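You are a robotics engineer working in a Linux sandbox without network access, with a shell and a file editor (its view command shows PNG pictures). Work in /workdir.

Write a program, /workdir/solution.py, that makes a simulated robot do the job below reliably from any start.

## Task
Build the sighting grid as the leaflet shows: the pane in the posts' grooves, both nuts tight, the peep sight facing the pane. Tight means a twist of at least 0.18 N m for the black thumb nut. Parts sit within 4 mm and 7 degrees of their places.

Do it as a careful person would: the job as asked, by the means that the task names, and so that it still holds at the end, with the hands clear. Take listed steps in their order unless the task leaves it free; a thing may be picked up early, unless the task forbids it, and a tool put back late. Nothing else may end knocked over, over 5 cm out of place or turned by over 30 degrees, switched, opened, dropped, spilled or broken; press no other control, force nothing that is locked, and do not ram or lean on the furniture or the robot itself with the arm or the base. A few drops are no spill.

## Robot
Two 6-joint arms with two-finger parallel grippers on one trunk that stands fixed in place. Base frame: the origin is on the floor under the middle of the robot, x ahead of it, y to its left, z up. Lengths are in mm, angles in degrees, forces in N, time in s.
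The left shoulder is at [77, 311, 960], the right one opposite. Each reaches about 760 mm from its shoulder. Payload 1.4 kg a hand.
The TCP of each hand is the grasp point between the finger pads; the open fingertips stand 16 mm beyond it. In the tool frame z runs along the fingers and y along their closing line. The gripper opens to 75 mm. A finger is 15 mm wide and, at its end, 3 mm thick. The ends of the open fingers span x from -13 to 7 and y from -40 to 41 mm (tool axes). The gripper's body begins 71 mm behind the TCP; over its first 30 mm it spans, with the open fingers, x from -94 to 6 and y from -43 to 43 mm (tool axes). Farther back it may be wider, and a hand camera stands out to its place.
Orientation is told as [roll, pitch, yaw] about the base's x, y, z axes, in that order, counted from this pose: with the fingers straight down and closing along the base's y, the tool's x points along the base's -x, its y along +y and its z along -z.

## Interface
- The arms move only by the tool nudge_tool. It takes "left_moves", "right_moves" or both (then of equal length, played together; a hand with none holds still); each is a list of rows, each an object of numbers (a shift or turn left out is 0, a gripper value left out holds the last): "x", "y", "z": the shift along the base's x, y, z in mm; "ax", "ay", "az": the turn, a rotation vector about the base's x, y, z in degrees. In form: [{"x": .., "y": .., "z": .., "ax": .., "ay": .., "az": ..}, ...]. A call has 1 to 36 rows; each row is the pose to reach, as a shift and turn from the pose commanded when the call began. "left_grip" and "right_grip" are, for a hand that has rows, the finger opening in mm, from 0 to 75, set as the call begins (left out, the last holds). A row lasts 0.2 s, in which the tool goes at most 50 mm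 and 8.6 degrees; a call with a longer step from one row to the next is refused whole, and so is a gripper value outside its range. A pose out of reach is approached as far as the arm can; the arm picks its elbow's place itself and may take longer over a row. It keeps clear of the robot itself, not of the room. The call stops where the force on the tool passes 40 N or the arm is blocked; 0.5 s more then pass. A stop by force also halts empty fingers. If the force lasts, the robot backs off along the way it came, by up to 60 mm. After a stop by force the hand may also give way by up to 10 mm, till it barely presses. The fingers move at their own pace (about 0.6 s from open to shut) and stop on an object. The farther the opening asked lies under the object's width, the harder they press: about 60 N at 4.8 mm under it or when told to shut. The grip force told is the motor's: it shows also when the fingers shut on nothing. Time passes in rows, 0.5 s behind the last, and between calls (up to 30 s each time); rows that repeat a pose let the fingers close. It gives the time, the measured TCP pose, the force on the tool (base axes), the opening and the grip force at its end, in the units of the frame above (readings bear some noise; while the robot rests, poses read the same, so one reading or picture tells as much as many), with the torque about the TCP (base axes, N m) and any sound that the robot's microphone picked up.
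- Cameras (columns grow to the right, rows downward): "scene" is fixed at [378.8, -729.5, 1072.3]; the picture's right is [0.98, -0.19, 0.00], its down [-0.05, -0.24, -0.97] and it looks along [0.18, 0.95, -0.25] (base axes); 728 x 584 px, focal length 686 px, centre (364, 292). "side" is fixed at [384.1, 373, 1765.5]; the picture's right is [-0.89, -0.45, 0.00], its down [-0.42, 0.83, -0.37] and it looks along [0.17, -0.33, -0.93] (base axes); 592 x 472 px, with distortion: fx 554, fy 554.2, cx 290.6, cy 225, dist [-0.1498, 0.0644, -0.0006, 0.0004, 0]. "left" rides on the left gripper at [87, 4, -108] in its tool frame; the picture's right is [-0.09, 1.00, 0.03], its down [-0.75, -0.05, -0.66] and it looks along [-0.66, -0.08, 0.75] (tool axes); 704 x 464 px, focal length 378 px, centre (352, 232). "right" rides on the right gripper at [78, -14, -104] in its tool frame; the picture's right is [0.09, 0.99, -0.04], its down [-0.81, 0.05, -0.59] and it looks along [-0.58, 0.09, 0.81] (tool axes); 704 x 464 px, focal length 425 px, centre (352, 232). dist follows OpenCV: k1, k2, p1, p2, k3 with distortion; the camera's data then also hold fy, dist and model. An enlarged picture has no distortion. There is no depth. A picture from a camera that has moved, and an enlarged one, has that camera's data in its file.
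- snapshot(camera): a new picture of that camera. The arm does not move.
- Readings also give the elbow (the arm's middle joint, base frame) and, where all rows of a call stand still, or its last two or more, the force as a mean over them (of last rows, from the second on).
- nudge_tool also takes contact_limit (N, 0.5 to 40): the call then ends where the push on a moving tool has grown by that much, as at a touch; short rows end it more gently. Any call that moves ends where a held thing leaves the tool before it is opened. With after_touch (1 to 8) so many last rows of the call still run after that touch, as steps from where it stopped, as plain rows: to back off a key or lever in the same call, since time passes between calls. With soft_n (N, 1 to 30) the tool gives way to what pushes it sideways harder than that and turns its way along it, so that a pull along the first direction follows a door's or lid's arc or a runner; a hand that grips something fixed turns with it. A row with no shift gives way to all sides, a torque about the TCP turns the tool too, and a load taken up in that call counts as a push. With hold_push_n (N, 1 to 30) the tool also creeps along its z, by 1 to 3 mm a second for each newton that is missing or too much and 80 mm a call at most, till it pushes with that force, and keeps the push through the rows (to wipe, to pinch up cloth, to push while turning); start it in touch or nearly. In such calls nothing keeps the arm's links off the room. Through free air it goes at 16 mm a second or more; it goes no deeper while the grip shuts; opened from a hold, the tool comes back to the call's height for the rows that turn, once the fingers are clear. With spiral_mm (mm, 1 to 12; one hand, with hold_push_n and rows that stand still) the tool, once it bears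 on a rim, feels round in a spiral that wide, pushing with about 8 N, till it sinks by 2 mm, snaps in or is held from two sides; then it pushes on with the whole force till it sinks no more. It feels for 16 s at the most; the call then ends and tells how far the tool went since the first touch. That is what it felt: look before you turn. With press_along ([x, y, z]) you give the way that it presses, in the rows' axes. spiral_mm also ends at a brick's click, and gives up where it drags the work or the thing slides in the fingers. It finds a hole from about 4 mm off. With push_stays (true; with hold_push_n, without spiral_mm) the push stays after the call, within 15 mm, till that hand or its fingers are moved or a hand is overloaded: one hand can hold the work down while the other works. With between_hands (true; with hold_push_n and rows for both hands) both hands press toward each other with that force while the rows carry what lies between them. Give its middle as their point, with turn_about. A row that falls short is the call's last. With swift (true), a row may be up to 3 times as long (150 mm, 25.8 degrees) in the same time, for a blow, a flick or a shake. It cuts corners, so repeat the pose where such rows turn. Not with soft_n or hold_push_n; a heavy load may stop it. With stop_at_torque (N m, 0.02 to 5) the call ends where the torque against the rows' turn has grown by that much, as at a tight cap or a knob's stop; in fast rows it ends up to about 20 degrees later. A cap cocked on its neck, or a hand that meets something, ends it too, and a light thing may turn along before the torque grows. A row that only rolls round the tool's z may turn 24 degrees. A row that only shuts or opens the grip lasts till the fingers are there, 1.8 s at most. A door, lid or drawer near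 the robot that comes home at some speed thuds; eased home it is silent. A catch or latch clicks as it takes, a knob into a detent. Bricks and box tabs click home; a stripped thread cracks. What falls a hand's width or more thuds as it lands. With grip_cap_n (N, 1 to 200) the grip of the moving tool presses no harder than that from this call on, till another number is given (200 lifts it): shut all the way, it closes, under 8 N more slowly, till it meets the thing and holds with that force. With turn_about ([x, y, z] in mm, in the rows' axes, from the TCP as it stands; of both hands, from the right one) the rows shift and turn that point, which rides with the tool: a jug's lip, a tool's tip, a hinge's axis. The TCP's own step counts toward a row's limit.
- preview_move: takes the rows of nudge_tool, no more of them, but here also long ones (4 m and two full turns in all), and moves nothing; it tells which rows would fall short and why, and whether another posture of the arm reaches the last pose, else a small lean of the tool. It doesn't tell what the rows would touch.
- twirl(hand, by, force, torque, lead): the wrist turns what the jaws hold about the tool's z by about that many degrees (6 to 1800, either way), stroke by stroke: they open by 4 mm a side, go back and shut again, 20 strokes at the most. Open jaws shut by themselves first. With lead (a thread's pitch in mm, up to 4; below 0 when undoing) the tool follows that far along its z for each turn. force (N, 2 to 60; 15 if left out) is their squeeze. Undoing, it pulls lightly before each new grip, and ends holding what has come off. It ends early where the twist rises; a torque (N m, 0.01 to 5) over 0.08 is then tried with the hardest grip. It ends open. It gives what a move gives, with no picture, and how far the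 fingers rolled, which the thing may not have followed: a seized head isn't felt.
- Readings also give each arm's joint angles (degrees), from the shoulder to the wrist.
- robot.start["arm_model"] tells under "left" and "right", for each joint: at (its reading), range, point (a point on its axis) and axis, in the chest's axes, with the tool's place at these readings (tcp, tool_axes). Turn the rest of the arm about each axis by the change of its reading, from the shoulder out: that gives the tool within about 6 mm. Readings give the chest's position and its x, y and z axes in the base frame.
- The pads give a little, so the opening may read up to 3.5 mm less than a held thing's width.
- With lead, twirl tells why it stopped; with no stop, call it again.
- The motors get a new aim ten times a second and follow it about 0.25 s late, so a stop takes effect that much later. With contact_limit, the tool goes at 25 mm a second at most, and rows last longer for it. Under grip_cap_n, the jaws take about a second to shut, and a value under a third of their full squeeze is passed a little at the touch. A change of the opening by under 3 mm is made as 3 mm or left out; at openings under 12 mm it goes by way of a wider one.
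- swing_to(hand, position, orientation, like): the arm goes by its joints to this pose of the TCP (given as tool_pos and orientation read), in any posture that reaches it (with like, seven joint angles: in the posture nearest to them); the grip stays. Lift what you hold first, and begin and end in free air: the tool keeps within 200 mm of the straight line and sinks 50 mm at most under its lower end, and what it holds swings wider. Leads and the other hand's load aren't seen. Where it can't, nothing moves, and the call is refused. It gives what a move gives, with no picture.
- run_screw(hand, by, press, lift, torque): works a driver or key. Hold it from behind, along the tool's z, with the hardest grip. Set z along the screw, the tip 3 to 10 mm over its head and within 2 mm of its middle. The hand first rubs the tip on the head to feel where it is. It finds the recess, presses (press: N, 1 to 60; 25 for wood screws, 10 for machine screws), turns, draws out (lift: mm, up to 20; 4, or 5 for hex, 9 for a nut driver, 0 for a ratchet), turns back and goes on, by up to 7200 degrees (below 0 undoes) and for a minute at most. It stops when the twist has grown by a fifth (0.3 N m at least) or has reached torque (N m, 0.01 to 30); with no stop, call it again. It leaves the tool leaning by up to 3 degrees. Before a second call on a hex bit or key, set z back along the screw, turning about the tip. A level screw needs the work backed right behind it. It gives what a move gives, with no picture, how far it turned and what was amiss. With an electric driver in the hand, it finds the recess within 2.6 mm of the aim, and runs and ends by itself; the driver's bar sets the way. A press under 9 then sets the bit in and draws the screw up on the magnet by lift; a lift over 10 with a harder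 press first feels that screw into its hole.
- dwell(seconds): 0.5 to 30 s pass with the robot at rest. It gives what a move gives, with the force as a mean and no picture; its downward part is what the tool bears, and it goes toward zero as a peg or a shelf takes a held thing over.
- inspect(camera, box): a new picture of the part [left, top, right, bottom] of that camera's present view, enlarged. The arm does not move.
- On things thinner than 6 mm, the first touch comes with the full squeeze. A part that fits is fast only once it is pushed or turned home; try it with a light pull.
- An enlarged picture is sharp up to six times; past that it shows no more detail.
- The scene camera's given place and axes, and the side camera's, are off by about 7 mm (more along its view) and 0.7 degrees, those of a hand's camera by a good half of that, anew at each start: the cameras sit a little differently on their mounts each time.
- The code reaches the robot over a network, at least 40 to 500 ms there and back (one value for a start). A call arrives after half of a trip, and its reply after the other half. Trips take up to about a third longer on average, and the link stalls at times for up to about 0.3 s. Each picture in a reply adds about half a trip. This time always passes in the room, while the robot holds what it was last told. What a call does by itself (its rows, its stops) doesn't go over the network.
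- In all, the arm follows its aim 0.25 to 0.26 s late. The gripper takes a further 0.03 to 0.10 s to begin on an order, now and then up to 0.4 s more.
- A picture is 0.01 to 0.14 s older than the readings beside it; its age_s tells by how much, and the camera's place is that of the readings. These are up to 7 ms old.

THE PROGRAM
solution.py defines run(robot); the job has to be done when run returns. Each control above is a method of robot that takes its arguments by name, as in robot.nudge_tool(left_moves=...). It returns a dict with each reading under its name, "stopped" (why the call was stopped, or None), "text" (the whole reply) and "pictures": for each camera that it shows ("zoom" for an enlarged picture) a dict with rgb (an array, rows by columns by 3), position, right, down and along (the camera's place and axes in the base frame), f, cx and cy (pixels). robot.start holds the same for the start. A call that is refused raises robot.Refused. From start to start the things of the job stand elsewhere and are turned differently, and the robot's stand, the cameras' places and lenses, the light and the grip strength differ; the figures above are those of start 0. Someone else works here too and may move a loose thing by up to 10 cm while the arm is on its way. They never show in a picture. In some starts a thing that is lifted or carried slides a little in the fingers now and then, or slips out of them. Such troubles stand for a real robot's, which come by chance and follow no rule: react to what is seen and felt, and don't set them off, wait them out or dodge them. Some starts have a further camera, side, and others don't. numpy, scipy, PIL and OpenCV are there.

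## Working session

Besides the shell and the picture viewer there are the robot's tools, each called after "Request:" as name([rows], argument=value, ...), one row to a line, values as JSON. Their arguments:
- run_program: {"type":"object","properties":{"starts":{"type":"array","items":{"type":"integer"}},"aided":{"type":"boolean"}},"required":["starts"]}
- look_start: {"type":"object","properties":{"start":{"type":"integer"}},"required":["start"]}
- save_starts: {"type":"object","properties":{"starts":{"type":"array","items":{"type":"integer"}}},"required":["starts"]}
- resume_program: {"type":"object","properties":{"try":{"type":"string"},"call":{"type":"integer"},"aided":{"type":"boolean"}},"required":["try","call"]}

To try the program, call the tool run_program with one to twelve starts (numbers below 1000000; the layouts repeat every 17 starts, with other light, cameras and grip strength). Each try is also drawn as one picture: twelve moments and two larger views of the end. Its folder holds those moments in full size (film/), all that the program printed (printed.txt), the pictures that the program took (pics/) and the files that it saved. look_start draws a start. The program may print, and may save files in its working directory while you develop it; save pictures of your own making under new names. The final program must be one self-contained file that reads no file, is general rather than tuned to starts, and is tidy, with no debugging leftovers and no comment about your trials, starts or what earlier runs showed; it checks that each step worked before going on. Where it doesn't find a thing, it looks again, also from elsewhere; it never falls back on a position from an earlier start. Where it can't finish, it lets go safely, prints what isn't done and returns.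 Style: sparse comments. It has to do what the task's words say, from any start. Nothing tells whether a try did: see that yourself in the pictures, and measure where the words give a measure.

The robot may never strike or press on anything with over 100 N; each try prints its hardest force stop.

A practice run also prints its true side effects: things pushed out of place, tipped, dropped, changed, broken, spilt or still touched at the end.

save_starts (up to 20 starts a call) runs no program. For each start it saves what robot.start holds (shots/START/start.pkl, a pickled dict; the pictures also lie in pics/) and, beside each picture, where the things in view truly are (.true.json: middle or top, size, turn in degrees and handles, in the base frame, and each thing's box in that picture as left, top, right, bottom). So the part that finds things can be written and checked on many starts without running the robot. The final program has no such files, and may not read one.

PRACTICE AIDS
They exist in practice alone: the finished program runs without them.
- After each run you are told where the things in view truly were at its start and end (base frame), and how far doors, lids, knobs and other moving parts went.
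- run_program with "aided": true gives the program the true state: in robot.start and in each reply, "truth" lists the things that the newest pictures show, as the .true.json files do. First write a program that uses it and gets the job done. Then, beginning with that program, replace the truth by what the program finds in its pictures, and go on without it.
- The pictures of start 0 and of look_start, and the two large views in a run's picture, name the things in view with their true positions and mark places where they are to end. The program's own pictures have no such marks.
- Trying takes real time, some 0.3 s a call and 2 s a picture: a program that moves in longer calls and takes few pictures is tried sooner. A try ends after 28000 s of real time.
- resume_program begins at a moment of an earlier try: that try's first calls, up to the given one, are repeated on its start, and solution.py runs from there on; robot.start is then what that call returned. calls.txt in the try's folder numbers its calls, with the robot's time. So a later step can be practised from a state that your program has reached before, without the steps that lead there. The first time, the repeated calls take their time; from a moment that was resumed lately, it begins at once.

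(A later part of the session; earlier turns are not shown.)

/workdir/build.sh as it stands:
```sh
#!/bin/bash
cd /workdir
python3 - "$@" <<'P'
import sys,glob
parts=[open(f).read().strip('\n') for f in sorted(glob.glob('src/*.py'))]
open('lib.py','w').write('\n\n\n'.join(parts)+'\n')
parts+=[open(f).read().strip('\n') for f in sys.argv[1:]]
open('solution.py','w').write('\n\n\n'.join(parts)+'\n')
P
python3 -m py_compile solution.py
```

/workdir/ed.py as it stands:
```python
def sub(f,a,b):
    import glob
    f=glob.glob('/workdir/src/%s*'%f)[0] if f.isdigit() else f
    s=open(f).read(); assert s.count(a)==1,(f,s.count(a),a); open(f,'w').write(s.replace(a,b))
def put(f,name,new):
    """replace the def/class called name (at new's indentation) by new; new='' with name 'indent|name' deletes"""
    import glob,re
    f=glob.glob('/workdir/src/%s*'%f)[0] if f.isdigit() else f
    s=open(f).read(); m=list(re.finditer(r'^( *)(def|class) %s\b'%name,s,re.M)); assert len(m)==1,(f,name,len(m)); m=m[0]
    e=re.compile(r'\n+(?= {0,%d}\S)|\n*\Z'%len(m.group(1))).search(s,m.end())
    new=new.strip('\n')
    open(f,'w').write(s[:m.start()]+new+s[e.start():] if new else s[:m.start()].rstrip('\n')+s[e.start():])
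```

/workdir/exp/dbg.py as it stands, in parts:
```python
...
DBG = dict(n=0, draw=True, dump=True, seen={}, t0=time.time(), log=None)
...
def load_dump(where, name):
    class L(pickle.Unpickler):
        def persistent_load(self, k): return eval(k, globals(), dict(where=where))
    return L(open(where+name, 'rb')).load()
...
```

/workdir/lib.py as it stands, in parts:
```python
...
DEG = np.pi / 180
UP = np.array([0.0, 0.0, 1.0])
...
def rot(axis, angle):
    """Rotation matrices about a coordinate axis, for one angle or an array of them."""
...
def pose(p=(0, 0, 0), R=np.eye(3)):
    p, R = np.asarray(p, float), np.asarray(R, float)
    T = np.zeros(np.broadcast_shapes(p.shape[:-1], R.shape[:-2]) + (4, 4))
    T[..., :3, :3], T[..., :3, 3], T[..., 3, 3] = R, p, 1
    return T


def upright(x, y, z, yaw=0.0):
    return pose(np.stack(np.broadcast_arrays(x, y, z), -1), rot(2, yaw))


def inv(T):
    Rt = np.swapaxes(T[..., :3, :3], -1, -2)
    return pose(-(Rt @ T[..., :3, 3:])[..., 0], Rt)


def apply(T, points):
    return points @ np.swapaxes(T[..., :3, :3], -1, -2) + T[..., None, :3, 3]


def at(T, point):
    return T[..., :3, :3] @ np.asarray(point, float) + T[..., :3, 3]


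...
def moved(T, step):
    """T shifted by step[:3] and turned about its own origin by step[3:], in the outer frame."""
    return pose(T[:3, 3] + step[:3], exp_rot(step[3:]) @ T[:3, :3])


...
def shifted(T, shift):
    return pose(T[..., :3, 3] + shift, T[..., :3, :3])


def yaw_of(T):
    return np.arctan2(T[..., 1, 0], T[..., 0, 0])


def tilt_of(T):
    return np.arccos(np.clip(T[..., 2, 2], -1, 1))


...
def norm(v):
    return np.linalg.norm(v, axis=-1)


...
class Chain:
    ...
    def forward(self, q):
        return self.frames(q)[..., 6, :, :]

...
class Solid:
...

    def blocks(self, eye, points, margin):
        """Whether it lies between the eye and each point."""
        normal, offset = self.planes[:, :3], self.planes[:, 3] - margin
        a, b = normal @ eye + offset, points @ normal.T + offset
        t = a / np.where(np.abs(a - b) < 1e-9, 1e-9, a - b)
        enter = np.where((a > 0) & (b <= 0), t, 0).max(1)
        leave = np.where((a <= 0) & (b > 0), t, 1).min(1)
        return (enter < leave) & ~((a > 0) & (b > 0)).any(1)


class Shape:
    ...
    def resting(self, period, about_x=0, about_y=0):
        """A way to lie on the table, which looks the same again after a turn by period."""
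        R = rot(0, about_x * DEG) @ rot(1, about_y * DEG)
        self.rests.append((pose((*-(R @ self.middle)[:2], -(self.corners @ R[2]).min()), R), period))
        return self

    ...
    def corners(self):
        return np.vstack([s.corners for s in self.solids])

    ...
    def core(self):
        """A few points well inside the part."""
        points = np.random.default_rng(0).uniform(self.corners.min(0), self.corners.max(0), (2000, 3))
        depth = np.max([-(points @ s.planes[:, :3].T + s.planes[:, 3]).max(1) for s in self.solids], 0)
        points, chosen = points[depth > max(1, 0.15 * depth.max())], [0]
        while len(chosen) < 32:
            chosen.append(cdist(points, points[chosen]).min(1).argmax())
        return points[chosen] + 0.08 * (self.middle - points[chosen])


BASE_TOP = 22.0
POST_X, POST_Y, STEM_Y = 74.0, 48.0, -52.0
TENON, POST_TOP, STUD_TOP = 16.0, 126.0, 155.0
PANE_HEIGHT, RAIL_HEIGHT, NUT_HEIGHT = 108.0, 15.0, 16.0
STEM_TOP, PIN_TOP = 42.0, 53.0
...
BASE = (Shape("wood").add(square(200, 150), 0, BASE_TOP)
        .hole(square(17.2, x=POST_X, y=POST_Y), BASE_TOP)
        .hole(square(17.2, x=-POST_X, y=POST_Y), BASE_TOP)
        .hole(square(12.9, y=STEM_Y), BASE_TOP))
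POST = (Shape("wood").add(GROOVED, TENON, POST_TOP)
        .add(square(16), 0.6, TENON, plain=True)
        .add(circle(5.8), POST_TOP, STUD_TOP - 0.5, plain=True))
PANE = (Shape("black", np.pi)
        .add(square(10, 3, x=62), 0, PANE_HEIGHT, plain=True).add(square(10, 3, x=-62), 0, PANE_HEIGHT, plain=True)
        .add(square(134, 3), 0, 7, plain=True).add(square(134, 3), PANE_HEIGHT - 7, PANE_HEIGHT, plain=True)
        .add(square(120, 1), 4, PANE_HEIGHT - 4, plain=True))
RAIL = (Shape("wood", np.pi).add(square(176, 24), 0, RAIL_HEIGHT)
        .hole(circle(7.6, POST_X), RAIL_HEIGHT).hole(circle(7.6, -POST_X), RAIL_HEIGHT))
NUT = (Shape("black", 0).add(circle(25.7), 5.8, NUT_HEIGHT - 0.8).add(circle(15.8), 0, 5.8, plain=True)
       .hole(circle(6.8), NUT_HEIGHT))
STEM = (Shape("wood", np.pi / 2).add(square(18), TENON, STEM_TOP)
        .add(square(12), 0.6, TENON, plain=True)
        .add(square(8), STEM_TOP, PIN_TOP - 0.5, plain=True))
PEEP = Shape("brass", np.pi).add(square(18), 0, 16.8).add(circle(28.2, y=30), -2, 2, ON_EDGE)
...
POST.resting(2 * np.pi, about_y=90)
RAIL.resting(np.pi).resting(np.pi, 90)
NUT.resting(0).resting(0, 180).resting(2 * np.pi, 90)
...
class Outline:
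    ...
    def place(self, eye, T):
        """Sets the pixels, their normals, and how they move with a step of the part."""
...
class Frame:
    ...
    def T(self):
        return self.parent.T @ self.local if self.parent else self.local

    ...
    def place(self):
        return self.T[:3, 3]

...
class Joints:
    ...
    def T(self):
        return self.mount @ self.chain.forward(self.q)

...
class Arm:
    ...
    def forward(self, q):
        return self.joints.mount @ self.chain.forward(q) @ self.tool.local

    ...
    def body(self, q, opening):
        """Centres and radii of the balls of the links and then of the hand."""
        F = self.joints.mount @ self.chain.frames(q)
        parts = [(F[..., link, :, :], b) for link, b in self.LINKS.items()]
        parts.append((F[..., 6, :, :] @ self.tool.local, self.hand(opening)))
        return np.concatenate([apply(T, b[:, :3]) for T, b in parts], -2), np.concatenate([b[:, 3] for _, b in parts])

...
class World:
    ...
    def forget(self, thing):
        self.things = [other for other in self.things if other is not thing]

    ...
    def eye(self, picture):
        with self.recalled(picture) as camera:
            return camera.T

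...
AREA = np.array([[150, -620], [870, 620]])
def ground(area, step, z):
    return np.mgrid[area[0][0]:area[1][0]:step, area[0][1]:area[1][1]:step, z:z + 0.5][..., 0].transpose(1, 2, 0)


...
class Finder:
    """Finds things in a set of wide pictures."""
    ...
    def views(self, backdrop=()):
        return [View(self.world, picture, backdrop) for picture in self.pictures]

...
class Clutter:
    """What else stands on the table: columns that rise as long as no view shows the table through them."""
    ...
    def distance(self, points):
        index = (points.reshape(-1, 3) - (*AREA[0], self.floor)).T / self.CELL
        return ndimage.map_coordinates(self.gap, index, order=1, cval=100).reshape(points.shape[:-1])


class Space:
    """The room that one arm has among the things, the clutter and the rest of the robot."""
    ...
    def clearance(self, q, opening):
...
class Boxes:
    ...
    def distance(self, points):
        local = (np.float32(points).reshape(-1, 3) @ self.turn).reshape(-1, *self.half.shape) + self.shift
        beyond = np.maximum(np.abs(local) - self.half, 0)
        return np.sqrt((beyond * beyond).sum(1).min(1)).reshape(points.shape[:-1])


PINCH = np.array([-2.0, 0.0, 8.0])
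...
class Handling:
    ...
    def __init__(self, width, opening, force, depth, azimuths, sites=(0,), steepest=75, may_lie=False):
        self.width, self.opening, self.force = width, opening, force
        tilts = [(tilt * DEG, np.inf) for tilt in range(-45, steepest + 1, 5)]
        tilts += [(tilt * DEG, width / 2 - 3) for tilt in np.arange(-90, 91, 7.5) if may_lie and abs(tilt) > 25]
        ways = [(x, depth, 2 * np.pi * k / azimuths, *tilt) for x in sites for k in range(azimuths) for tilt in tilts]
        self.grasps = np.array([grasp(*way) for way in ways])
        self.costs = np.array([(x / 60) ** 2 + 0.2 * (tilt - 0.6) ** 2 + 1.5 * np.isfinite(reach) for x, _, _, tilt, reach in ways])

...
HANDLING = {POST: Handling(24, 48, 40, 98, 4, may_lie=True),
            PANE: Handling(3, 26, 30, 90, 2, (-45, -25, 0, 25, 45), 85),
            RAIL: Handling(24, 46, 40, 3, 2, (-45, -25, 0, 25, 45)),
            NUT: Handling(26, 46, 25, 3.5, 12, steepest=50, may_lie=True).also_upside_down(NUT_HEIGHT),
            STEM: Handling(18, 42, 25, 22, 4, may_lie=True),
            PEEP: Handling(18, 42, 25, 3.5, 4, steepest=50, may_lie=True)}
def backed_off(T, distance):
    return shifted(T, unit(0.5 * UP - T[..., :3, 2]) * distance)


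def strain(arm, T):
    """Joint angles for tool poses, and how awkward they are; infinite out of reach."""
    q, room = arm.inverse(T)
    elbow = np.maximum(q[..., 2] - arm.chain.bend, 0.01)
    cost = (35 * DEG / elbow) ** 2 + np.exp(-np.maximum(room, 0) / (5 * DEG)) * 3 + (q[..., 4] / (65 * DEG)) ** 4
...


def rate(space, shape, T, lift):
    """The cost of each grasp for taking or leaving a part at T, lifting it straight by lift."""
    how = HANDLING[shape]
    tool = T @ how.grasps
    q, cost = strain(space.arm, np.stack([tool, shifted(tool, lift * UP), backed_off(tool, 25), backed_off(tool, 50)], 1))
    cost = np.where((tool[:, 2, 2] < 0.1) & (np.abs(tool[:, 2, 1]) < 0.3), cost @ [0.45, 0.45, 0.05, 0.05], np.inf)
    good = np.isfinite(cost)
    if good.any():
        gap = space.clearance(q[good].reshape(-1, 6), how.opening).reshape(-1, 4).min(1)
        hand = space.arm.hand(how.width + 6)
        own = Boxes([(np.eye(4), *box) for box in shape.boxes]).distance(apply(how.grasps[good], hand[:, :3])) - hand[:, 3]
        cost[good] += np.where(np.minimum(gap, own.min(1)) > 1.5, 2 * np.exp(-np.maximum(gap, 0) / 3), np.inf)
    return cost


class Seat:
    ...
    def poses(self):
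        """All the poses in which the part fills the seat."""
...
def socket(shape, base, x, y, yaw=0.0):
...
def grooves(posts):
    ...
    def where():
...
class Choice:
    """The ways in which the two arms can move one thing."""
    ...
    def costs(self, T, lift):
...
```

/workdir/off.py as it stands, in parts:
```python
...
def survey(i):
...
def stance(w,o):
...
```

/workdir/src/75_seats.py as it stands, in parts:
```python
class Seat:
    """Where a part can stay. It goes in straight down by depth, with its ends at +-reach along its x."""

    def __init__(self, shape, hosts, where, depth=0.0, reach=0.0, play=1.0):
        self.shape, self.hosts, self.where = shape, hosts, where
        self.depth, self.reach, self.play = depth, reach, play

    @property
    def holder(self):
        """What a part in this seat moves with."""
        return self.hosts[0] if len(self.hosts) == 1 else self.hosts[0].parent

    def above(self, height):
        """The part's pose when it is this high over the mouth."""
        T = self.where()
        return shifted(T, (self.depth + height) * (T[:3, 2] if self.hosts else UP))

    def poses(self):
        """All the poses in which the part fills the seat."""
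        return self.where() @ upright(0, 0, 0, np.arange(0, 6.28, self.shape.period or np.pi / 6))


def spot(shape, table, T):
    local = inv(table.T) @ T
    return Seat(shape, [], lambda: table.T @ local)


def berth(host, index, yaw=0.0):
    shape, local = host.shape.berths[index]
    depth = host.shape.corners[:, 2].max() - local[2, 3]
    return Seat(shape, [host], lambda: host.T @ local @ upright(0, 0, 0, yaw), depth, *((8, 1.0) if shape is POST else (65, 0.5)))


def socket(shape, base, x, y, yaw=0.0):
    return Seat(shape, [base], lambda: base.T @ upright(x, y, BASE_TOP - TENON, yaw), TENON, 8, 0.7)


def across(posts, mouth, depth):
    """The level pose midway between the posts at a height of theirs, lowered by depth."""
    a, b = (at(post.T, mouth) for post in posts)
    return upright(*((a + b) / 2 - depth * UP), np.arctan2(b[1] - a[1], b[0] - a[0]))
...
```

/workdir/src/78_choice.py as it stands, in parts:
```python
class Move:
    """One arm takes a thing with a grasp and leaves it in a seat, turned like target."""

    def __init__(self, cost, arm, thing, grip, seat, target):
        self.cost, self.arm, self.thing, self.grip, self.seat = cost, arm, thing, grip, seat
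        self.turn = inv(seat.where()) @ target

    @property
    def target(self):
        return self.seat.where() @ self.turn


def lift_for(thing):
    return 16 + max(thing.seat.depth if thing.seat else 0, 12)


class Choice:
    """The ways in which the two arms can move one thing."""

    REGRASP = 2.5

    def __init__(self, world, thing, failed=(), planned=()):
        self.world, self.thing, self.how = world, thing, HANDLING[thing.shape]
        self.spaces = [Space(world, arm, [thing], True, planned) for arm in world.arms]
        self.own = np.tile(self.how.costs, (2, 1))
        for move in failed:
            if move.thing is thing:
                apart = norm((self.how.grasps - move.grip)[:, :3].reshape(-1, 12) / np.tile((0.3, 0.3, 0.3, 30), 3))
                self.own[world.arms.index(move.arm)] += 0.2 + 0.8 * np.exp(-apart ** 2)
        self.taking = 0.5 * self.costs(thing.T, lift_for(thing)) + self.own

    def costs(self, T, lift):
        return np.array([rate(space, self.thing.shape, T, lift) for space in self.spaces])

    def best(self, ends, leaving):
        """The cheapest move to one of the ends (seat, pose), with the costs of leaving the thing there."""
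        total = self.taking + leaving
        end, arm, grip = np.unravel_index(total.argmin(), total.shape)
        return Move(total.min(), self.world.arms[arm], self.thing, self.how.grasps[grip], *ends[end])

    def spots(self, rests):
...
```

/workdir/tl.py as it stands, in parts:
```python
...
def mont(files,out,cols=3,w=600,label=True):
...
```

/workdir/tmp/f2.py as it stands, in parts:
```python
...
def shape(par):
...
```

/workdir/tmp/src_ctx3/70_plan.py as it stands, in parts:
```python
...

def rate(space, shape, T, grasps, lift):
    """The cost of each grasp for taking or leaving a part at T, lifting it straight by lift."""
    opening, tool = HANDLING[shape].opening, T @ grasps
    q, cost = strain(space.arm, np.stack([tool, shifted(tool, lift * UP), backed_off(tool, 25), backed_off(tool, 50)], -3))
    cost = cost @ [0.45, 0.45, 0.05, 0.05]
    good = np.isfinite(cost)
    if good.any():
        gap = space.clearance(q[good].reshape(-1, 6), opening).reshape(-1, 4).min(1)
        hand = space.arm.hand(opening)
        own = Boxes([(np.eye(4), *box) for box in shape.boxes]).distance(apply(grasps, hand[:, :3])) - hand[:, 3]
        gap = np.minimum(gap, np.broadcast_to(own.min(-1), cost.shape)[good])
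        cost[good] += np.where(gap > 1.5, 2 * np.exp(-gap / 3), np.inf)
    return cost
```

```bash
cd /workdir && cat > tmp/p4.py <<'E'
from off import *
DBG['log']=open('/dev/null','w')
def world(i):
    w=load_dump('tmp/w/%d_'%i,'world')[0]
    r,out,tr=survey(i); pics=[]
    for o in out[:1]+out[2:]: p=stance(w,o); p.stances=w.stances; pics.append(p)
    w.clutter=Clutter(w,Finder(w,pics).views())
    for t in w.things: t.seat=None
    return w
def why(w,t,T=None,lift=28):
    how=HANDLING[t.shape]; T=t.T if T is None else T
    for a in w.arms:
        space=Space(w,a,[t],True); tool=T@how.grasps
        q,cost=strain(a,np.stack([tool, shifted(tool, lift * UP), backed_off(tool, 25), backed_off(tool, 50)], 1))
        ok=(tool[:,2,2]<.1)&(np.abs(tool[:,2,1])<.3)&np.isfinite(cost).all(1)
        print(t.name,T[:3,3].round(),a.side,'reach',ok.sum(),end=' ')
        if not ok.any(): print(); continue
        Q=q[ok].reshape(-1,6); c,r=a.body(Q,how.opening); c=c[:,4:]; r=r[4:]
        hand=a.hand(how.opening); asr=apply(a.chain.forward(Q+a.joints.read-a.q),hand[:,:3])
        G=np.array([(space.boxes.distance(c)-r).min(1),(c[...,2]-space.floor-r).min(1),(w.clutter.distance(c)-r).min(1),(space.trunk.distance(asr)-hand[:,3]).min(1)-6]).reshape(4,-1,4).min(2)
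        h=a.hand(how.width+6); own=(Boxes([(np.eye(4), *box) for box in t.shape.boxes]).distance(apply(how.grasps[ok], h[:, :3])) - h[:, 3]).min(1)
        G=np.vstack([G,own]); k=np.argsort(-G.min(0))[:2]
        print('box,floor,clutter,trunk,own',*[(G[:,j].round(1),'tilt %d az %d'%(np.arctan2(-tool[ok][j][2,0],-tool[ok][j][2,2])/DEG,np.arctan2(-tool[ok][j][0,1],tool[ok][j][1,1])/DEG)) for j in k])
E
export OMP_NUM_THREADS=1 OPENBLAS_NUM_THREADS=1; (cat tmp/p4.py; cat <<'E'
for i,S in ((3,(RAIL,NUT)),(11,(NUT,)),(15,(STEM,)),(4,(PANE,RAIL))):
    w=world(i); print('---',i,[t.place.round() for t in w.things if t.shape is BASE])
    for t in w.things:
        if t.shape in S: why(w,t)
E
) | python3 -
```

```text
--- 3 [array([367., 144., 745.])]
top rail [215. 143. 745.] left reach 123 box,floor,clutter,trunk,own (array([ 5.3,  0.6, 26. , -2.5,  3. ]), 'tilt -40 az -84') (array([ 4.7,  3.4, 27. , -2.8,  3. ]), 'tilt -35 az -84')
top rail [215. 143. 745.] right reach 80 box,floor,clutter,trunk,own (array([ 1.2,  2.3, 48. , -2.4,  3. ]), 'tilt 50 az 95') (array([ 0.2,  3.6, 48. , -3.4,  3. ]), 'tilt 45 az 95')
black thumb nut [264. -72. 745.] left reach 189 box,floor,clutter,trunk,own (array([16.4,  3.7, 47.2,  7.3,  3.1]), 'tilt -10 az 1') (array([ 7.5,  3.7, 41.2, 17.4,  3.1]), 'tilt -15 az 1')
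black thumb nut [264. -72. 745.] right reach 210 box,floor,clutter,trunk,own (array([ 6.7,  3.6, 48. ,  4.3,  3.1]), 'tilt -5 az 1') (array([43.2,  3.7, 48. , 39.2,  3.1]), 'tilt 9 az 91')
black thumb nut [172. 119. 745.] left reach 223 box,floor,clutter,trunk,own (array([-11.6,   3.9,  48. , -10.8,  -1.4]), 'tilt -37 az -34') (array([-12.7,   1.1,  48. ,  -9. ,  -1.3]), 'tilt -39 az -34')
black thumb nut [172. 119. 745.] right reach 168 box,floor,clutter,trunk,own (array([ -8.1,   3.9, 119.7,  -7.6,   3.1]), 'tilt -34 az -4') (array([-3.9,  3.8, 48. , -8.5,  3.1]), 'tilt -29 az -4')
--- 11 [array([497., -20., 742.])]
black thumb nut [658.  -0. 742.] left reach 25 box,floor,clutter,trunk,own (array([  4.6,   4.1,  26.8, 340.2,  -1.6]), 'tilt 45 az -33') (array([  4.6,   4.1,  26.8, 340.2,  -1.6]), 'tilt 45 az -33')
black thumb nut [658.  -0. 742.] right reach 26 box,floor,clutter,trunk,own (array([ 10.2,   0.2,  23.8, 370.9,  -1.5]), 'tilt 52 az 56') (array([ 10.3,   4.1,  23.7, 375.9,  -1.6]), 'tilt 49 az 56')
black thumb nut [ 498. -243.  742.] left reach 13 box,floor,clutter,trunk,own (array([ -3.8, -11.4,  33.2, 165.6,  -1.3]), 'tilt 60 az -33') (array([-17. , -11.4,  21.3, 227.5,  -1.3]), 'tilt 60 az -63')
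black thumb nut [ 498. -243.  742.] right reach 169 box,floor,clutter,trunk,own (array([ 12.4,   4. ,   4.7, 157.8,   3.1]), 'tilt 29 az -3') (array([  7.9,   4.1,  21.1, 139.7,   3.1]), 'tilt 44 az -3')
--- 15 [array([489., 114., 736.])]
sight stem [557. 327. 745.] left reach 0 
sight stem [557. 327. 745.] right reach 0 
--- 4 [array([541., -85., 735.])]
top rail [345. -48. 735.] left reach 179 box,floor,clutter,trunk,own (array([ 14.4,   3.3,  48. , 109.9,   3. ]), 'tilt -29 az 53') (array([33.5,  3.2, 48. , 87.6,  3. ]), 'tilt -14 az 53')
top rail [345. -48. 735.] right reach 85 box,floor,clutter,trunk,own (array([ 16.7,   3.3,  48. , 110.5,   3. ]), 'tilt -19 az 53') (array([ 30.2,   3.2,  48. , 103.1,   3. ]), 'tilt -14 az 53')
grid pane [ 446. -265.  740.] left reach 0 
grid pane [ 446. -265.  740.] right reach 84 box,floor,clutter,trunk,own (array([ 66.7,  94. ,  48. , 199. ,   3. ]), 'tilt 14 az 4') (array([ 68.4,  94.1,  48. , 179.8,   3. ]), 'tilt 14 az 4')
```

```bash
cd /workdir && python3 - <<'E'
from tl import *
import glob
mont([glob.glob(f'shots/{i}/pics/*side.png')[0] for i in (3,4,11,15)],'tmp/a.png',2,592)
E
```

```text
(no output)
```

View /workdir/tmp/a.png

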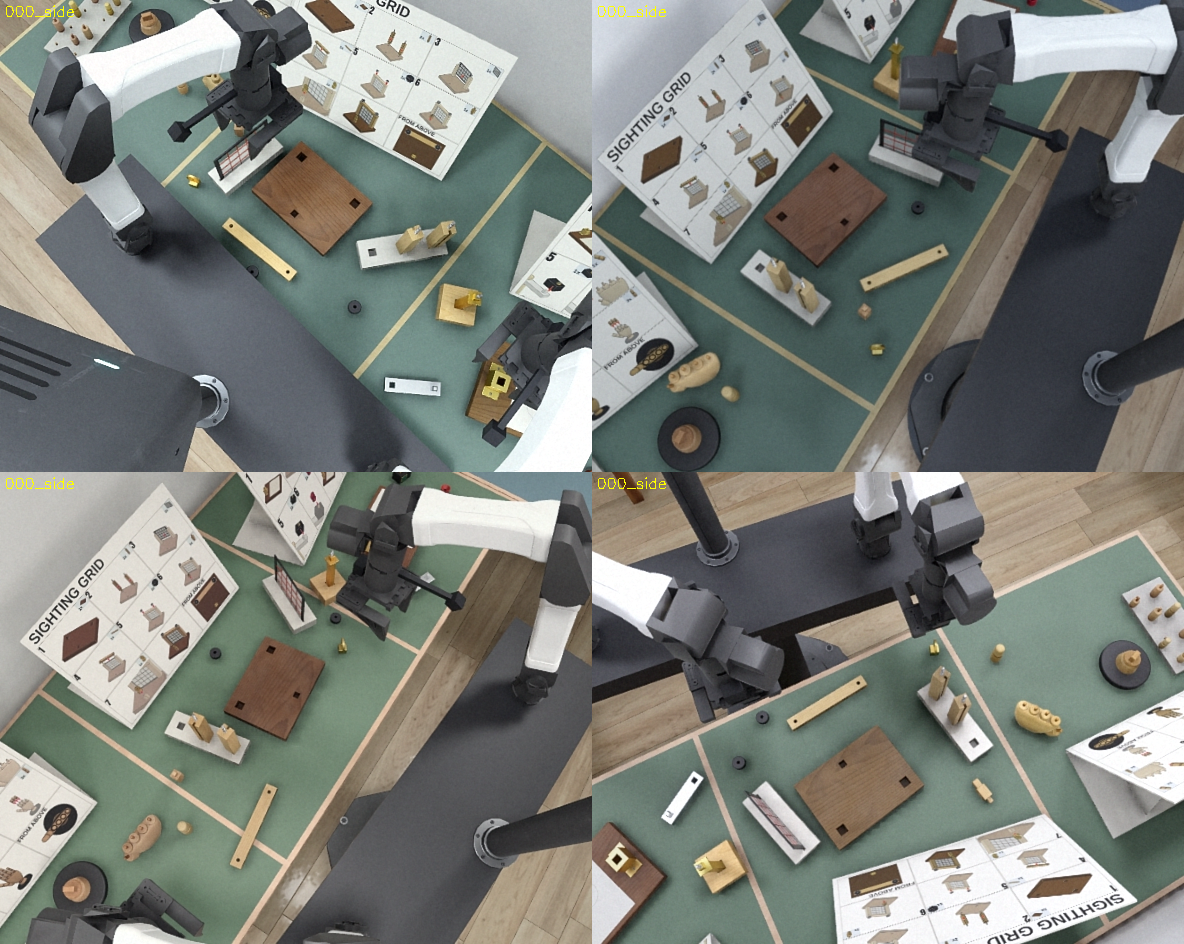

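```bash
cd /workdir && python3 - <<'E'
from ed import *
sub('20','''    def blocks(self, eye, points, margin):''','''    def outside(self, points):
        """How far each point is outside, at the least."""
        return (points @ self.planes[:, :3].T + self.planes[:, 3]).max(-1)

    def blocks(self, eye, points, margin):''')
sub('20','depth = np.max([-(points @ s.planes[:, :3].T + s.planes[:, 3]).max(1) for s in self.solids], 0)','depth = -np.min([solid.outside(points) for solid in self.solids], 0)')
sub('70','own = Boxes([(np.eye(4), *box) for box in shape.boxes]).distance(apply(how.grasps[good], hand[:, :3])) - hand[:, 3]','own = np.min([solid.outside(apply(how.grasps[good], hand[:, :3])) for solid in shape.solids], 0) - hand[:, 3]')
sub('70','np.arange(-90, 91, 7.5)','np.r_[-135, -120, -105, -90:91:7.5, 105, 120, 135]')
sub('tmp/p4.py','own=(Boxes([(np.eye(4), *box) for box in t.shape.boxes]).distance(apply(how.grasps[ok], h[:, :3])) - h[:, 3]).min(1)','own=(np.min([s.outside(apply(how.grasps[ok], h[:, :3])) for s in t.shape.solids],0) - h[:, 3]).min(1)')
E
./build.sh; export OMP_NUM_THREADS=1 OPENBLAS_NUM_THREADS=1; (cat tmp/p4.py; cat <<'E'
for i,S in ((3,(RAIL,NUT)),(11,(NUT,)),(15,(STEM,))):
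    w=world(i); print('---',i,[t.place.round() for t in w.things if t.shape is BASE])
    for t in list(w.things):
        if t.shape in S:
            why(w,t)
            if i==3: why(w,t,moved(t.T,np.array([0,0,3.5,0,9*DEG,0]))); w.forget(t)
w=world(4); g=lambda s:[t for t in w.things if t.shape is s]; B=g(BASE)[0]; print(B.place,yaw_of(B.T)/DEG)
for p,(x,yaw) in zip(g(POST),((-POST_X,0),(POST_X,np.pi))): w.put(p,socket(POST,B,x,POST_Y,yaw).where(),np.zeros(6)); print(p.place)
np.set_printoptions(precision=0)
for t,seat in ((g(PANE)[0],grooves(g(POST))),):
    C=Choice(w,t); 
    f=lambda c:'\n'.join(''.join('.' if not np.isfinite(v) else str(min(9,int(v))) for v in row) for row in c.reshape(5,-1))
    print(f(C.taking[1]))
    for T in seat.poses(): print(); print(f(C.costs(T,seat.depth+10)[1]))
E
) | python3 -
```

```text
--- 3 [array([367., 144., 745.])]
top rail [215. 143. 745.] left reach 123 box,floor,clutter,trunk,own (array([ 5.3,  0.6, 26. , -2.5,  3. ]), 'tilt -40 az -84') (array([ 4.7,  3.4, 27. , -2.8,  3. ]), 'tilt -35 az -84')
top rail [215. 143. 745.] right reach 80 box,floor,clutter,trunk,own (array([ 1.2,  2.3, 48. , -2.4,  3. ]), 'tilt 50 az 95') (array([ 0.2,  3.6, 48. , -3.4,  3. ]), 'tilt 45 az 95')
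top rail [215. 143. 748.] left reach 137 box,floor,clutter,trunk,own (array([ 7.5,  3. , 48. ,  4.9,  3. ]), 'tilt 14 az -84') (array([ 8.5,  3.2, 48. ,  4. ,  3. ]), 'tilt 4 az -84')
top rail [215. 143. 748.] right reach 75 box,floor,clutter,trunk,own (array([10. ,  3.4, 48. ,  5.8,  3. ]), 'tilt 25 az 95') (array([ 8.4,  3.3, 48. ,  4.1,  3. ]), 'tilt 20 az 95')
black thumb nut [264. -72. 745.] left reach 211 box,floor,clutter,trunk,own (array([45.1,  3.6, 48. , 36.5,  3.3]), 'tilt 5 az -88') (array([14.3,  3.6, 48. ,  7.9,  3.3]), 'tilt 5 az -118')
black thumb nut [264. -72. 745.] right reach 231 box,floor,clutter,trunk,own (array([42.9,  3.6, 48. , 38.8,  3.3]), 'tilt 4 az 91') (array([37.4,  3.6, 48. , 37.8,  3.3]), 'tilt 4 az 61')
black thumb nut [264. -72. 748.] left reach 212 box,floor,clutter,trunk,own (array([15.6,  4.1, 48. ,  7.6,  3.3]), 'tilt 12 az -148') (array([15.7,  5.5, 48. , 10.3,  3.3]), 'tilt -2 az 31')
black thumb nut [264. -72. 748.] right reach 230 box,floor,clutter,trunk,own (array([ 6.6,  7.4, 48. ,  4.3,  3.3]), 'tilt -3 az 1') (array([20.3,  5.5, 48. , 20.2,  3.3]), 'tilt -2 az 31')
black thumb nut [172. 119. 745.] left reach 246 box,floor,clutter,trunk,own (array([-11.6,   3.9,  48. , -10.8,   3.1]), 'tilt -37 az -34') (array([ -6.5,  -8.7,  48. , -12. ,   3.4]), 'tilt -45 az 55')
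black thumb nut [172. 119. 745.] right reach 187 box,floor,clutter,trunk,own (array([ -8.1,   3.9, 119.7,  -7.6,   3.4]), 'tilt -34 az -4') (array([-3.9,  3.8, 48. , -8.5,  3.3]), 'tilt -29 az -4')
black thumb nut [172. 119. 748.] left reach 257 box,floor,clutter,trunk,own (array([-2.3,  5.3, 48. , -9.7,  3.2]), 'tilt -32 az -34') (array([ -3.2,   7.2,  48. , -11.3,   3.2]), 'tilt -33 az -4')
black thumb nut [172. 119. 748.] right reach 187 box,floor,clutter,trunk,own (array([ -3.2,   7.2, 121.7,  -4.5,   3.2]), 'tilt -33 az -4') (array([-0.8,  7. , 48. , -5.3,  3.1]), 'tilt -28 az -4')
--- 11 [array([497., -20., 742.])]
black thumb nut [658.  -0. 742.] left reach 32 box,floor,clutter,trunk,own (array([  4.6,   4.1,  26.8, 340.2,   3.1]), 'tilt 45 az -33') (array([  4.6,   4.1,  26.8, 340.2,   3.1]), 'tilt 45 az -33')
black thumb nut [658.  -0. 742.] right reach 33 box,floor,clutter,trunk,own (array([ 10.3,   4.1,  23.7, 375.9,   3.1]), 'tilt 49 az 56') (array([ 10.2,   0.2,  23.8, 370.9,   3.1]), 'tilt 52 az 56')
black thumb nut [ 498. -243.  742.] left reach 17 box,floor,clutter,trunk,own (array([ -3.8, -11.4,  33.2, 165.6,   3.3]), 'tilt 60 az -33') (array([-17. , -11.4,  21.3, 227.5,   3.3]), 'tilt 60 az -63')
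black thumb nut [ 498. -243.  742.] right reach 188 box,floor,clutter,trunk,own (array([ 15.2,   4.1,  15.2, 147.5,   3.2]), 'tilt 37 az -3') (array([ 11.6,   4.1,  21.8, 228.2,   3.2]), 'tilt 37 az -63')
--- 15 [array([489., 114., 736.])]
sight stem [557. 327. 745.] left reach 3 box,floor,clutter,trunk,own (array([ 10. ,   3.5,  14. , 251.2,   3. ]), 'tilt 29 az 16') (array([  5.1,   3.6,  45.8, 230.3,   3. ]), 'tilt 44 az 16')
sight stem [557. 327. 745.] right reach 0 
[541.23 -85.23 735.38] -103.75467719524323
[605.45 -24.76 741.38]
[ 570.26 -168.52  741.38]
....................................100000000000000...
...................................0000000000000000...
...................................0000000000000000...
..................................0000000000000000....
.................................1000000000000000.....

......................................................
......................................................
......................................................
..................................................122.
......................................................

......................................................
.......................122............................
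......................................................
......................................................
......................................................
```

```bash
cd /workdir && df -h . | tail -1; du -sh runs tmp shots; python3 - <<'E'
from ed import *
sub('70','(-45, -25, 0, 25, 45), 85),','range(-48, 49, 12), 85),')
put('70','rate','''
def rate(space, shape, T, grasps, lift):
    """The cost of each grasp for taking or leaving a part at T, lifting it straight by lift."""
    how, tool = HANDLING[shape], T @ grasps
    q, cost = strain(space.arm, np.stack([tool, shifted(tool, lift * UP), backed_off(tool, 25), backed_off(tool, 50)], 1))
    cost = np.where((tool[:, 2, 2] < 0.1) & (np.abs(tool[:, 2, 1]) < 0.3), cost @ [0.45, 0.45, 0.05, 0.05], np.inf)
    good = np.isfinite(cost)
    if good.any():
        gap = space.clearance(q[good].reshape(-1, 6), how.opening).reshape(-1, 4).min(1)
        hand = space.arm.hand(how.width + 6)
        own = np.min([solid.outside(apply(grasps[good], hand[:, :3])) for solid in shape.solids], 0) - hand[:, 3]
        cost[good] += np.where(np.minimum(gap, own.min(1)) > 1, 2 * np.exp(-np.maximum(gap, 0) / 3), np.inf)
    return cost
''')
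open('src/75_seats.py','w').write('''class Seat:
    """Where a part can stay. It goes in straight down by depth, with its ends at +-reach along its x."""

    def __init__(self, name, shape, hosts, where, depth=0.0, reach=0.0, play=1.0):
        self.name, self.shape, self.hosts, self.where = name, shape, hosts, where
        self.depth, self.reach, self.play = depth, reach, play

    @property
    def holder(self):
        """What a part in this seat moves with."""
        return self.hosts[0] if len(self.hosts) == 1 else self.hosts[0].parent

    def above(self, height):
        """The part's pose when it is this high over the mouth."""
        T = self.where()
        return shifted(T, (self.depth + height) * (T[:3, 2] if self.hosts else UP))

    def poses(self):
        """All the poses in which the part fills the seat."""
        return self.where() @ upright(0, 0, 0, np.arange(0, 6.28, self.shape.period or np.pi / 6))

    def heights(self, thing):
        """How high the two ends of a part are over the mouth."""
        return apply(inv(self.above(0)) @ thing.T, np.outer((-1, 1), (self.reach, 0, 0)))[:, 2]


def spot(shape, table, T):
    local = inv(table.T) @ T
    return Seat("on the table", shape, [], lambda: table.T @ local)


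def berth(host, index, yaw=0.0):
    shape, local = host.shape.berths[index]
    depth = host.shape.corners[:, 2].max() - local[2, 3]
    return Seat(f"in place {index + 1} of the {host.name}", shape, [host], lambda: host.T @ local @ upright(0, 0, 0, yaw),
                depth, *((8, 1.0) if shape is POST else (65, 0.5)))


def socket(name, shape, base, x, y, yaw=0.0):
    return Seat(name, shape, [base], lambda: base.T @ upright(x, y, BASE_TOP - TENON, yaw), TENON, 8, 0.7)


def post_socket(base, index, quarters=0):
    """A post's seat in the base, turned by so many quarters from where its groove faces inward."""
    name = f"{'turned wrongly ' if quarters else ''}in socket {index + 1}"
    return socket(name, POST, base, (2 * index - 1) * POST_X, POST_Y, (2 * index + quarters) * np.pi / 2)


def across(posts, mouth, depth):
    """The level pose midway between the posts at a height of theirs, lowered by depth."""
    a, b = (at(post.T, mouth) for post in posts)
    return upright(*((a + b) / 2 - depth * UP), np.arctan2(b[1] - a[1], b[0] - a[0]))


def grooves(posts):
    depth = POST_TOP - TENON
    return Seat("in the grooves", PANE, posts, lambda: across(posts, (9, 0, POST_TOP), depth), depth, 65, 0.35)


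def studs(posts):
    depth = STUD_TOP - POST_TOP
    return Seat("on the posts", RAIL, posts, lambda: across(posts, (0, 0, STUD_TOP), depth), depth, POST_X, 0.55)


def stud(post, index):
    """Where a nut rests before it is turned."""
    return Seat(f"on stud {index + 1}", NUT, [post], lambda: post.T @ pose((0, 0, THREAD_TOP)), STUD_TOP - THREAD_TOP, 0, 0.5)


def pin(stem, base):
    def where():
        quarters = np.round(yaw_of(inv(stem.T) @ base.T) / (np.pi / 2))
        return stem.T @ upright(0, 0, STEM_TOP, quarters * np.pi / 2)
    return Seat("on the stem", PEEP, [stem], where, PIN_TOP - STEM_TOP, 4, 0.6)
''')
sub('25','TENON, POST_TOP, STUD_TOP = 16.0, 126.0, 155.0','TENON, POST_TOP, THREAD_TOP, STUD_TOP = 16.0, 126.0, 147.5, 155.0')
sub('25','RAIL.resting(np.pi).resting(np.pi, 90)','RAIL.resting(np.pi)')
open('src/78_choice.py','w').write('''class Move:
    """One arm takes a thing with a grasp, leaning its hand if need be, and leaves it in a seat, turned like target."""

    def __init__(self, cost, arm, thing, grip, lean, seat, target):
        self.cost, self.arm, self.thing, self.grip, self.lean, self.seat = cost, arm, thing, grip, lean, seat
        self.turn = inv(seat.where()) @ target

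    def above(self, height):
        return self.seat.above(height) @ self.turn


def lift_for(thing):
    return 16 + max(thing.seat.depth if thing.seat else 0, 12)


class Choice:
    """The ways in which the two arms can move one thing, or the arm that holds it can leave it."""

    REGRASP = 2.5
    LEANS = pose(PINCH - np.outer((0, 4, 4), UP), rot(0, np.array([0, 9, -9]) * DEG)) @ pose(-PINCH)

    def __init__(self, world, thing, failed=(), planned=()):
        self.world, self.thing, how = world, thing, HANDLING[thing.shape]
        self.spaces = [Space(world, arm, [thing], True, planned) for arm in world.arms]
        if any(arm.load is thing for arm in world.arms):
            self.grasps, self.leans = inv(thing.local)[None], np.zeros((2, 1), int)
            self.taking = np.array([[0 if arm.load is thing else np.inf] for arm in world.arms])
            return
        self.grasps, self.own = how.grasps, np.tile(how.costs, (2, 1))
        for move in failed:
            if move.thing is thing:
                apart = norm((self.grasps - move.grip)[:, :3].reshape(-1, 12) / np.tile((0.3, 0.3, 0.3, 30), 3))
                self.own[world.arms.index(move.arm)] += 0.2 + 0.8 * np.exp(-apart ** 2)
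        leans = self.LEANS[:1 if thing.seat else None]
        taking = np.array([0.5 * self.costs(thing.T, lift_for(thing), lean) + 2 * (k > 0) for k, lean in enumerate(leans)])
        self.taking, self.leans = taking.min(0) + self.own, taking.argmin(0)

    def costs(self, T, lift, lean=np.eye(4)):
        return np.array([rate(space, self.thing.shape, T, self.grasps @ lean, lift) for space in self.spaces])

    def best(self, ends, leaving):
        """The cheapest move to one of the ends (seat, pose), given the costs of leaving the thing there, or None."""
        total = self.taking + np.reshape(leaving, (-1, *self.taking.shape))
        if not np.isfinite(total).any():
            return None
        end, arm, grip = np.unravel_index(total.argmin(), total.shape)
        return Move(total.min(), self.world.arms[arm], self.thing, self.grasps[grip], self.LEANS[self.leans[arm, grip]], *ends[end])

    def spots(self, rests):
        """Seats on free parts of the table within easy reach."""
        world, shape = self.world, self.thing.shape
        cells = ground(AREA, world.clutter.CELL, world.table.place[2])
        room = np.minimum(world.clutter.room, self.spaces[0].boxes.distance(cells + 10 * UP)) - shape.radius
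        seats = []
        for wish in ((340, 0), (340, 170), (340, -170), (320, 320), (320, -320)):
            cost = np.where(room > 12, norm(cells[..., :2] - wish) + 3 * np.maximum(55 - room, 0), np.inf)
            if cost.min() < 300:
                cell = cells[np.unravel_index(cost.argmin(), cost.shape)]
                seats += [spot(shape, world.table, upright(*cell, yaw) @ rest)
                          for rest, period in rests for yaw in np.arange(0, period or 0.1, np.pi / 6)]
        return seats

    def into(self, seats):
        """The best move straight into one of the seats."""
        ends = [(seat, T) for seat in seats for T in seat.poses()]
        return self.best(ends, [self.costs(T, seat.depth + 10) for seat, T in ends])

    def toward(self, seat, stopovers):
        """The move into a seat, or the first of several by way of the stopovers or the table if that is much easier."""
        rests = [rest for rest in self.thing.shape.rests if tilt_of(self.thing.T) > 0.5 or tilt_of(rest[0]) < 0.5]
        ends = [(stop, T) for stop in [seat, *stopovers, *self.spots(rests)] for T in stop.poses()]
        final = np.array([stop is seat for stop, _ in ends])[:, None, None]
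        there = np.array([self.costs(T, stop.depth + (10 if stop is seat else 20)) for stop, T in ends])
        leaving = np.where(final, there, np.inf)
        for _ in range(3):
            onward = (0.5 * there + self.own + leaving.min(0)).min((1, 2), keepdims=True)
            leaving = np.where(final, there, 0.5 * there + self.REGRASP + onward)
        return self.best(ends, leaving)
''')
E
cat t.sh v.sh; cat runs/027*/trace.txt | grep -v "fit" | tail -32 | cut -c1-220
```

```text
/dev/vda        252G  4.1G   78G   5% /
2.1G	runs
126M	tmp
436M	shots
#!/bin/bash
# t.sh run [grep pattern]
cat /workdir/runs/$1*/trace.txt | sed 's/grooved //; s/grid frame //; s/black thumb //; s/  */ /g; s/\[ /[/g; s/ \]/]/g; s/-0\. /0 /g; s/\. / /g' | grep -E -- "${2:-.}" | cut -c1-170
#!/bin/bash
# v.sh run cols width pattern...
cd /workdir; rm -f tmp/a.png
python3 - "$@" <<'P'
import sys
from tl import *
r,c,w,*ps=sys.argv[1:]
fs=[f for p in ps for f in sorted(glob.glob(f'runs/{r}/'+(('fit%03d_*'%int(p)) if p.isdigit() else p)))]
mont(fs,'tmp/a.png',int(c),int(w)); print(len(fs),'pictures')
P
  196 seen 9 -11.04 [('rail', [479.0, -6.0, 875.0], -98.0), (' nut', [470.0, -79.0, 893.0], 67.0), (' nut', [228.0, -233.0, 743.0], -17.0)]
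  205 turned 25.3 25.3 [ 0.8   1.91 -0.25  0.87  0.2  -0.23] [-0.11, 0.02, 0.0] []
  210 seen 10 -11.3 [('rail', [479.0, -5.0, 875.0], -98.0), (' nut', [470.0, -79.0, 893.0], -51.0), (' nut', [228.0, -233.0, 743.0], -17.0)]
  220 turned 25.3 25.1 [ 0.43  2.1  -1.44  0.74  0.41 -0.03] [-0.09, -0.03, 0.0] []
  224 seen 11 -11.58 [('rail', [479.0, -5.0, 875.0], -97.0), (' nut', [470.0, -79.0, 892.0], -169.0), (' nut', [228.0, -233.0, 743.0], -17.0)]
  236 turned 25.1 25.1 [ 0.71  1.58  0.44  0.49 -0.04 -0.01] [-0.03, 0.0, -0.01] []
  240 seen 12 -11.86 [('rail', [479.0, -6.0, 875.0], -97.0), (' nut', [470.0, -79.0, 892.0], 73.0), (' nut', [228.0, -233.0, 743.0], -17.0)]
  252 turned 25.1 24.8 [ 0.13  1.95  0.14  0.57  0.18 -0.09] [-0.12, 0.02, 0.01] []
  256 seen 13 -12.14 [('rail', [479.0, -6.0, 875.0], -97.0), (' nut', [470.0, -79.0, 892.0], -46.0), (' nut', [228.0, -233.0, 743.0], -17.0)]
  268 turned 24.8 24.8 [ 0.23  3.18 -3.21  0.7   0.35  0.04] [-0.08, 0.03, 0.01] []
  273 seen 14 -12.47 [('rail', [479.0, -5.0, 875.0], -97.0), (' nut', [470.0, -79.0, 891.0], -165.0), (' nut', [228.0, -233.0, 743.0], -17.0)]
  285 turned 24.8 24.8 [ 0.9   3.31 -0.95  0.83  0.25 -0.05] [-0.06, 0.04, 0.01] []
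  289 seen 15 -12.79 [('rail', [479.0, -5.0, 875.0], -97.0), (' nut', [470.0, -79.0, 891.0], 75.0), (' nut', [228.0, -233.0, 743.0], -17.0)]
  301 turned 24.8 24.8 [ 1.01  2.66 -1.55  0.83  0.21 -0.06] [-0.09, -0.01, 0.05] []
  307 seen 16 -13.1 [('rail', [479.0, -5.0, 875.0], -98.0), (' nut', [470.0, -80.0, 891.0], -42.0), (' nut', [228.0, -233.0, 743.0], -17.0)]
  320 turned 24.8 24.8 [ 0.81  2.83 -1.87  0.89  0.29 -0.1 ] [-0.13, -0.02, 0.04] []
  324 seen 17 -13.39 [('rail', [479.0, -5.0, 875.0], -98.0), (' nut', [470.0, -79.0, 890.0], -161.0), (' nut', [228.0, -233.0, 743.0], -17.0)]
  338 turned 24.8 25.1 [ 3.48  3.91 -2.79  0.87 -0.29 -0.62] [-0.03, 0.09, 0.07] []
  345 seen 18 -13.35 [('rail', [475.0, -9.0, 875.0], -100.0), (' nut', [463.0, -82.0, 890.0], 160.0), (' nut', [228.0, -233.0, 743.0], -17.0)]
  359 ANCHOR stopped in row 20 (right hand): the held thing left the tool; the commanded pose is now the measured one []
  360 the right arm was stopped in row 20 (right hand): the held thing left the tool; the commanded pose is now the measured one
  360 turned 24.8 0.0 [-7.02  7.33 -7.05  1.23  2.02 -5.61] [0.03, 0.05, -0.01] []
  367 seen 19 -13.24 [('rail', [471.0, -8.0, 875.0], -102.0), (' nut', [456.0, -81.0, 890.0], 157.0), (' nut', [228.0, -233.0, 743.0], -17.0)]
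  380 turned 24.8 25.1 [ 1.79  2.14 -0.75  0.47  0.   -0.48] [-0.08, 0.04, 0.13] []
  384 seen 20 -13.26 [('rail', [470.0, -9.0, 875.0], -103.0), (' nut', [454.0, -82.0, 890.0], 155.0), (' nut', [228.0, -233.0, 743.0], -17.0)]
  397 turned 24.8 25.1 [ 3.62  4.63 -1.11  1.22 -0.33 -0.68] [-0.09, -0.03, 0.06] []
  403 seen 21 -13.2 [('rail', [465.0, -12.0, 875.0], -105.0), (' nut', [447.0, -84.0, 890.0], 153.0), (' nut', [228.0, -233.0, 743.0], -17.0)]
  419 turned 24.8 25.3 [ 5.56  3.15 -0.23  1.01 -0.74 -0.94] [0.04, -0.03, 0.09] []
  424 seen 22 -13.3 [('rail', [462.0, -14.0, 875.0], -108.0), (' nut', [440.0, -85.0, 890.0], 141.0), (' nut', [228.0, -233.0, 743.0], -17.0)]
  438 turned 25.3 25.3 [ 0.27  2.73 -0.69  0.6   0.34 -0.45] [-0.09, -0.02, 0.08] []
  442 seen 23 -13.01 [('rail', [461.0, -14.0, 875.0], -108.0), (' nut', [439.0, -85.0, 890.0], 139.0), (' nut', [228.0, -233.0, 743.0], -17.0)]
  442 [{'name': 'black thumb nut', 'centre': [439.0, -85.0, 890.0], 'size': [26.0, 26.0, 16.0], 'yaw': 139.0, 'tilt': 0, 'foot_top_z': [882.0, 898.0]}, {'name': 'black thumb nut', 'centre': [228.0, -233.0, 743.0], 'size'
```

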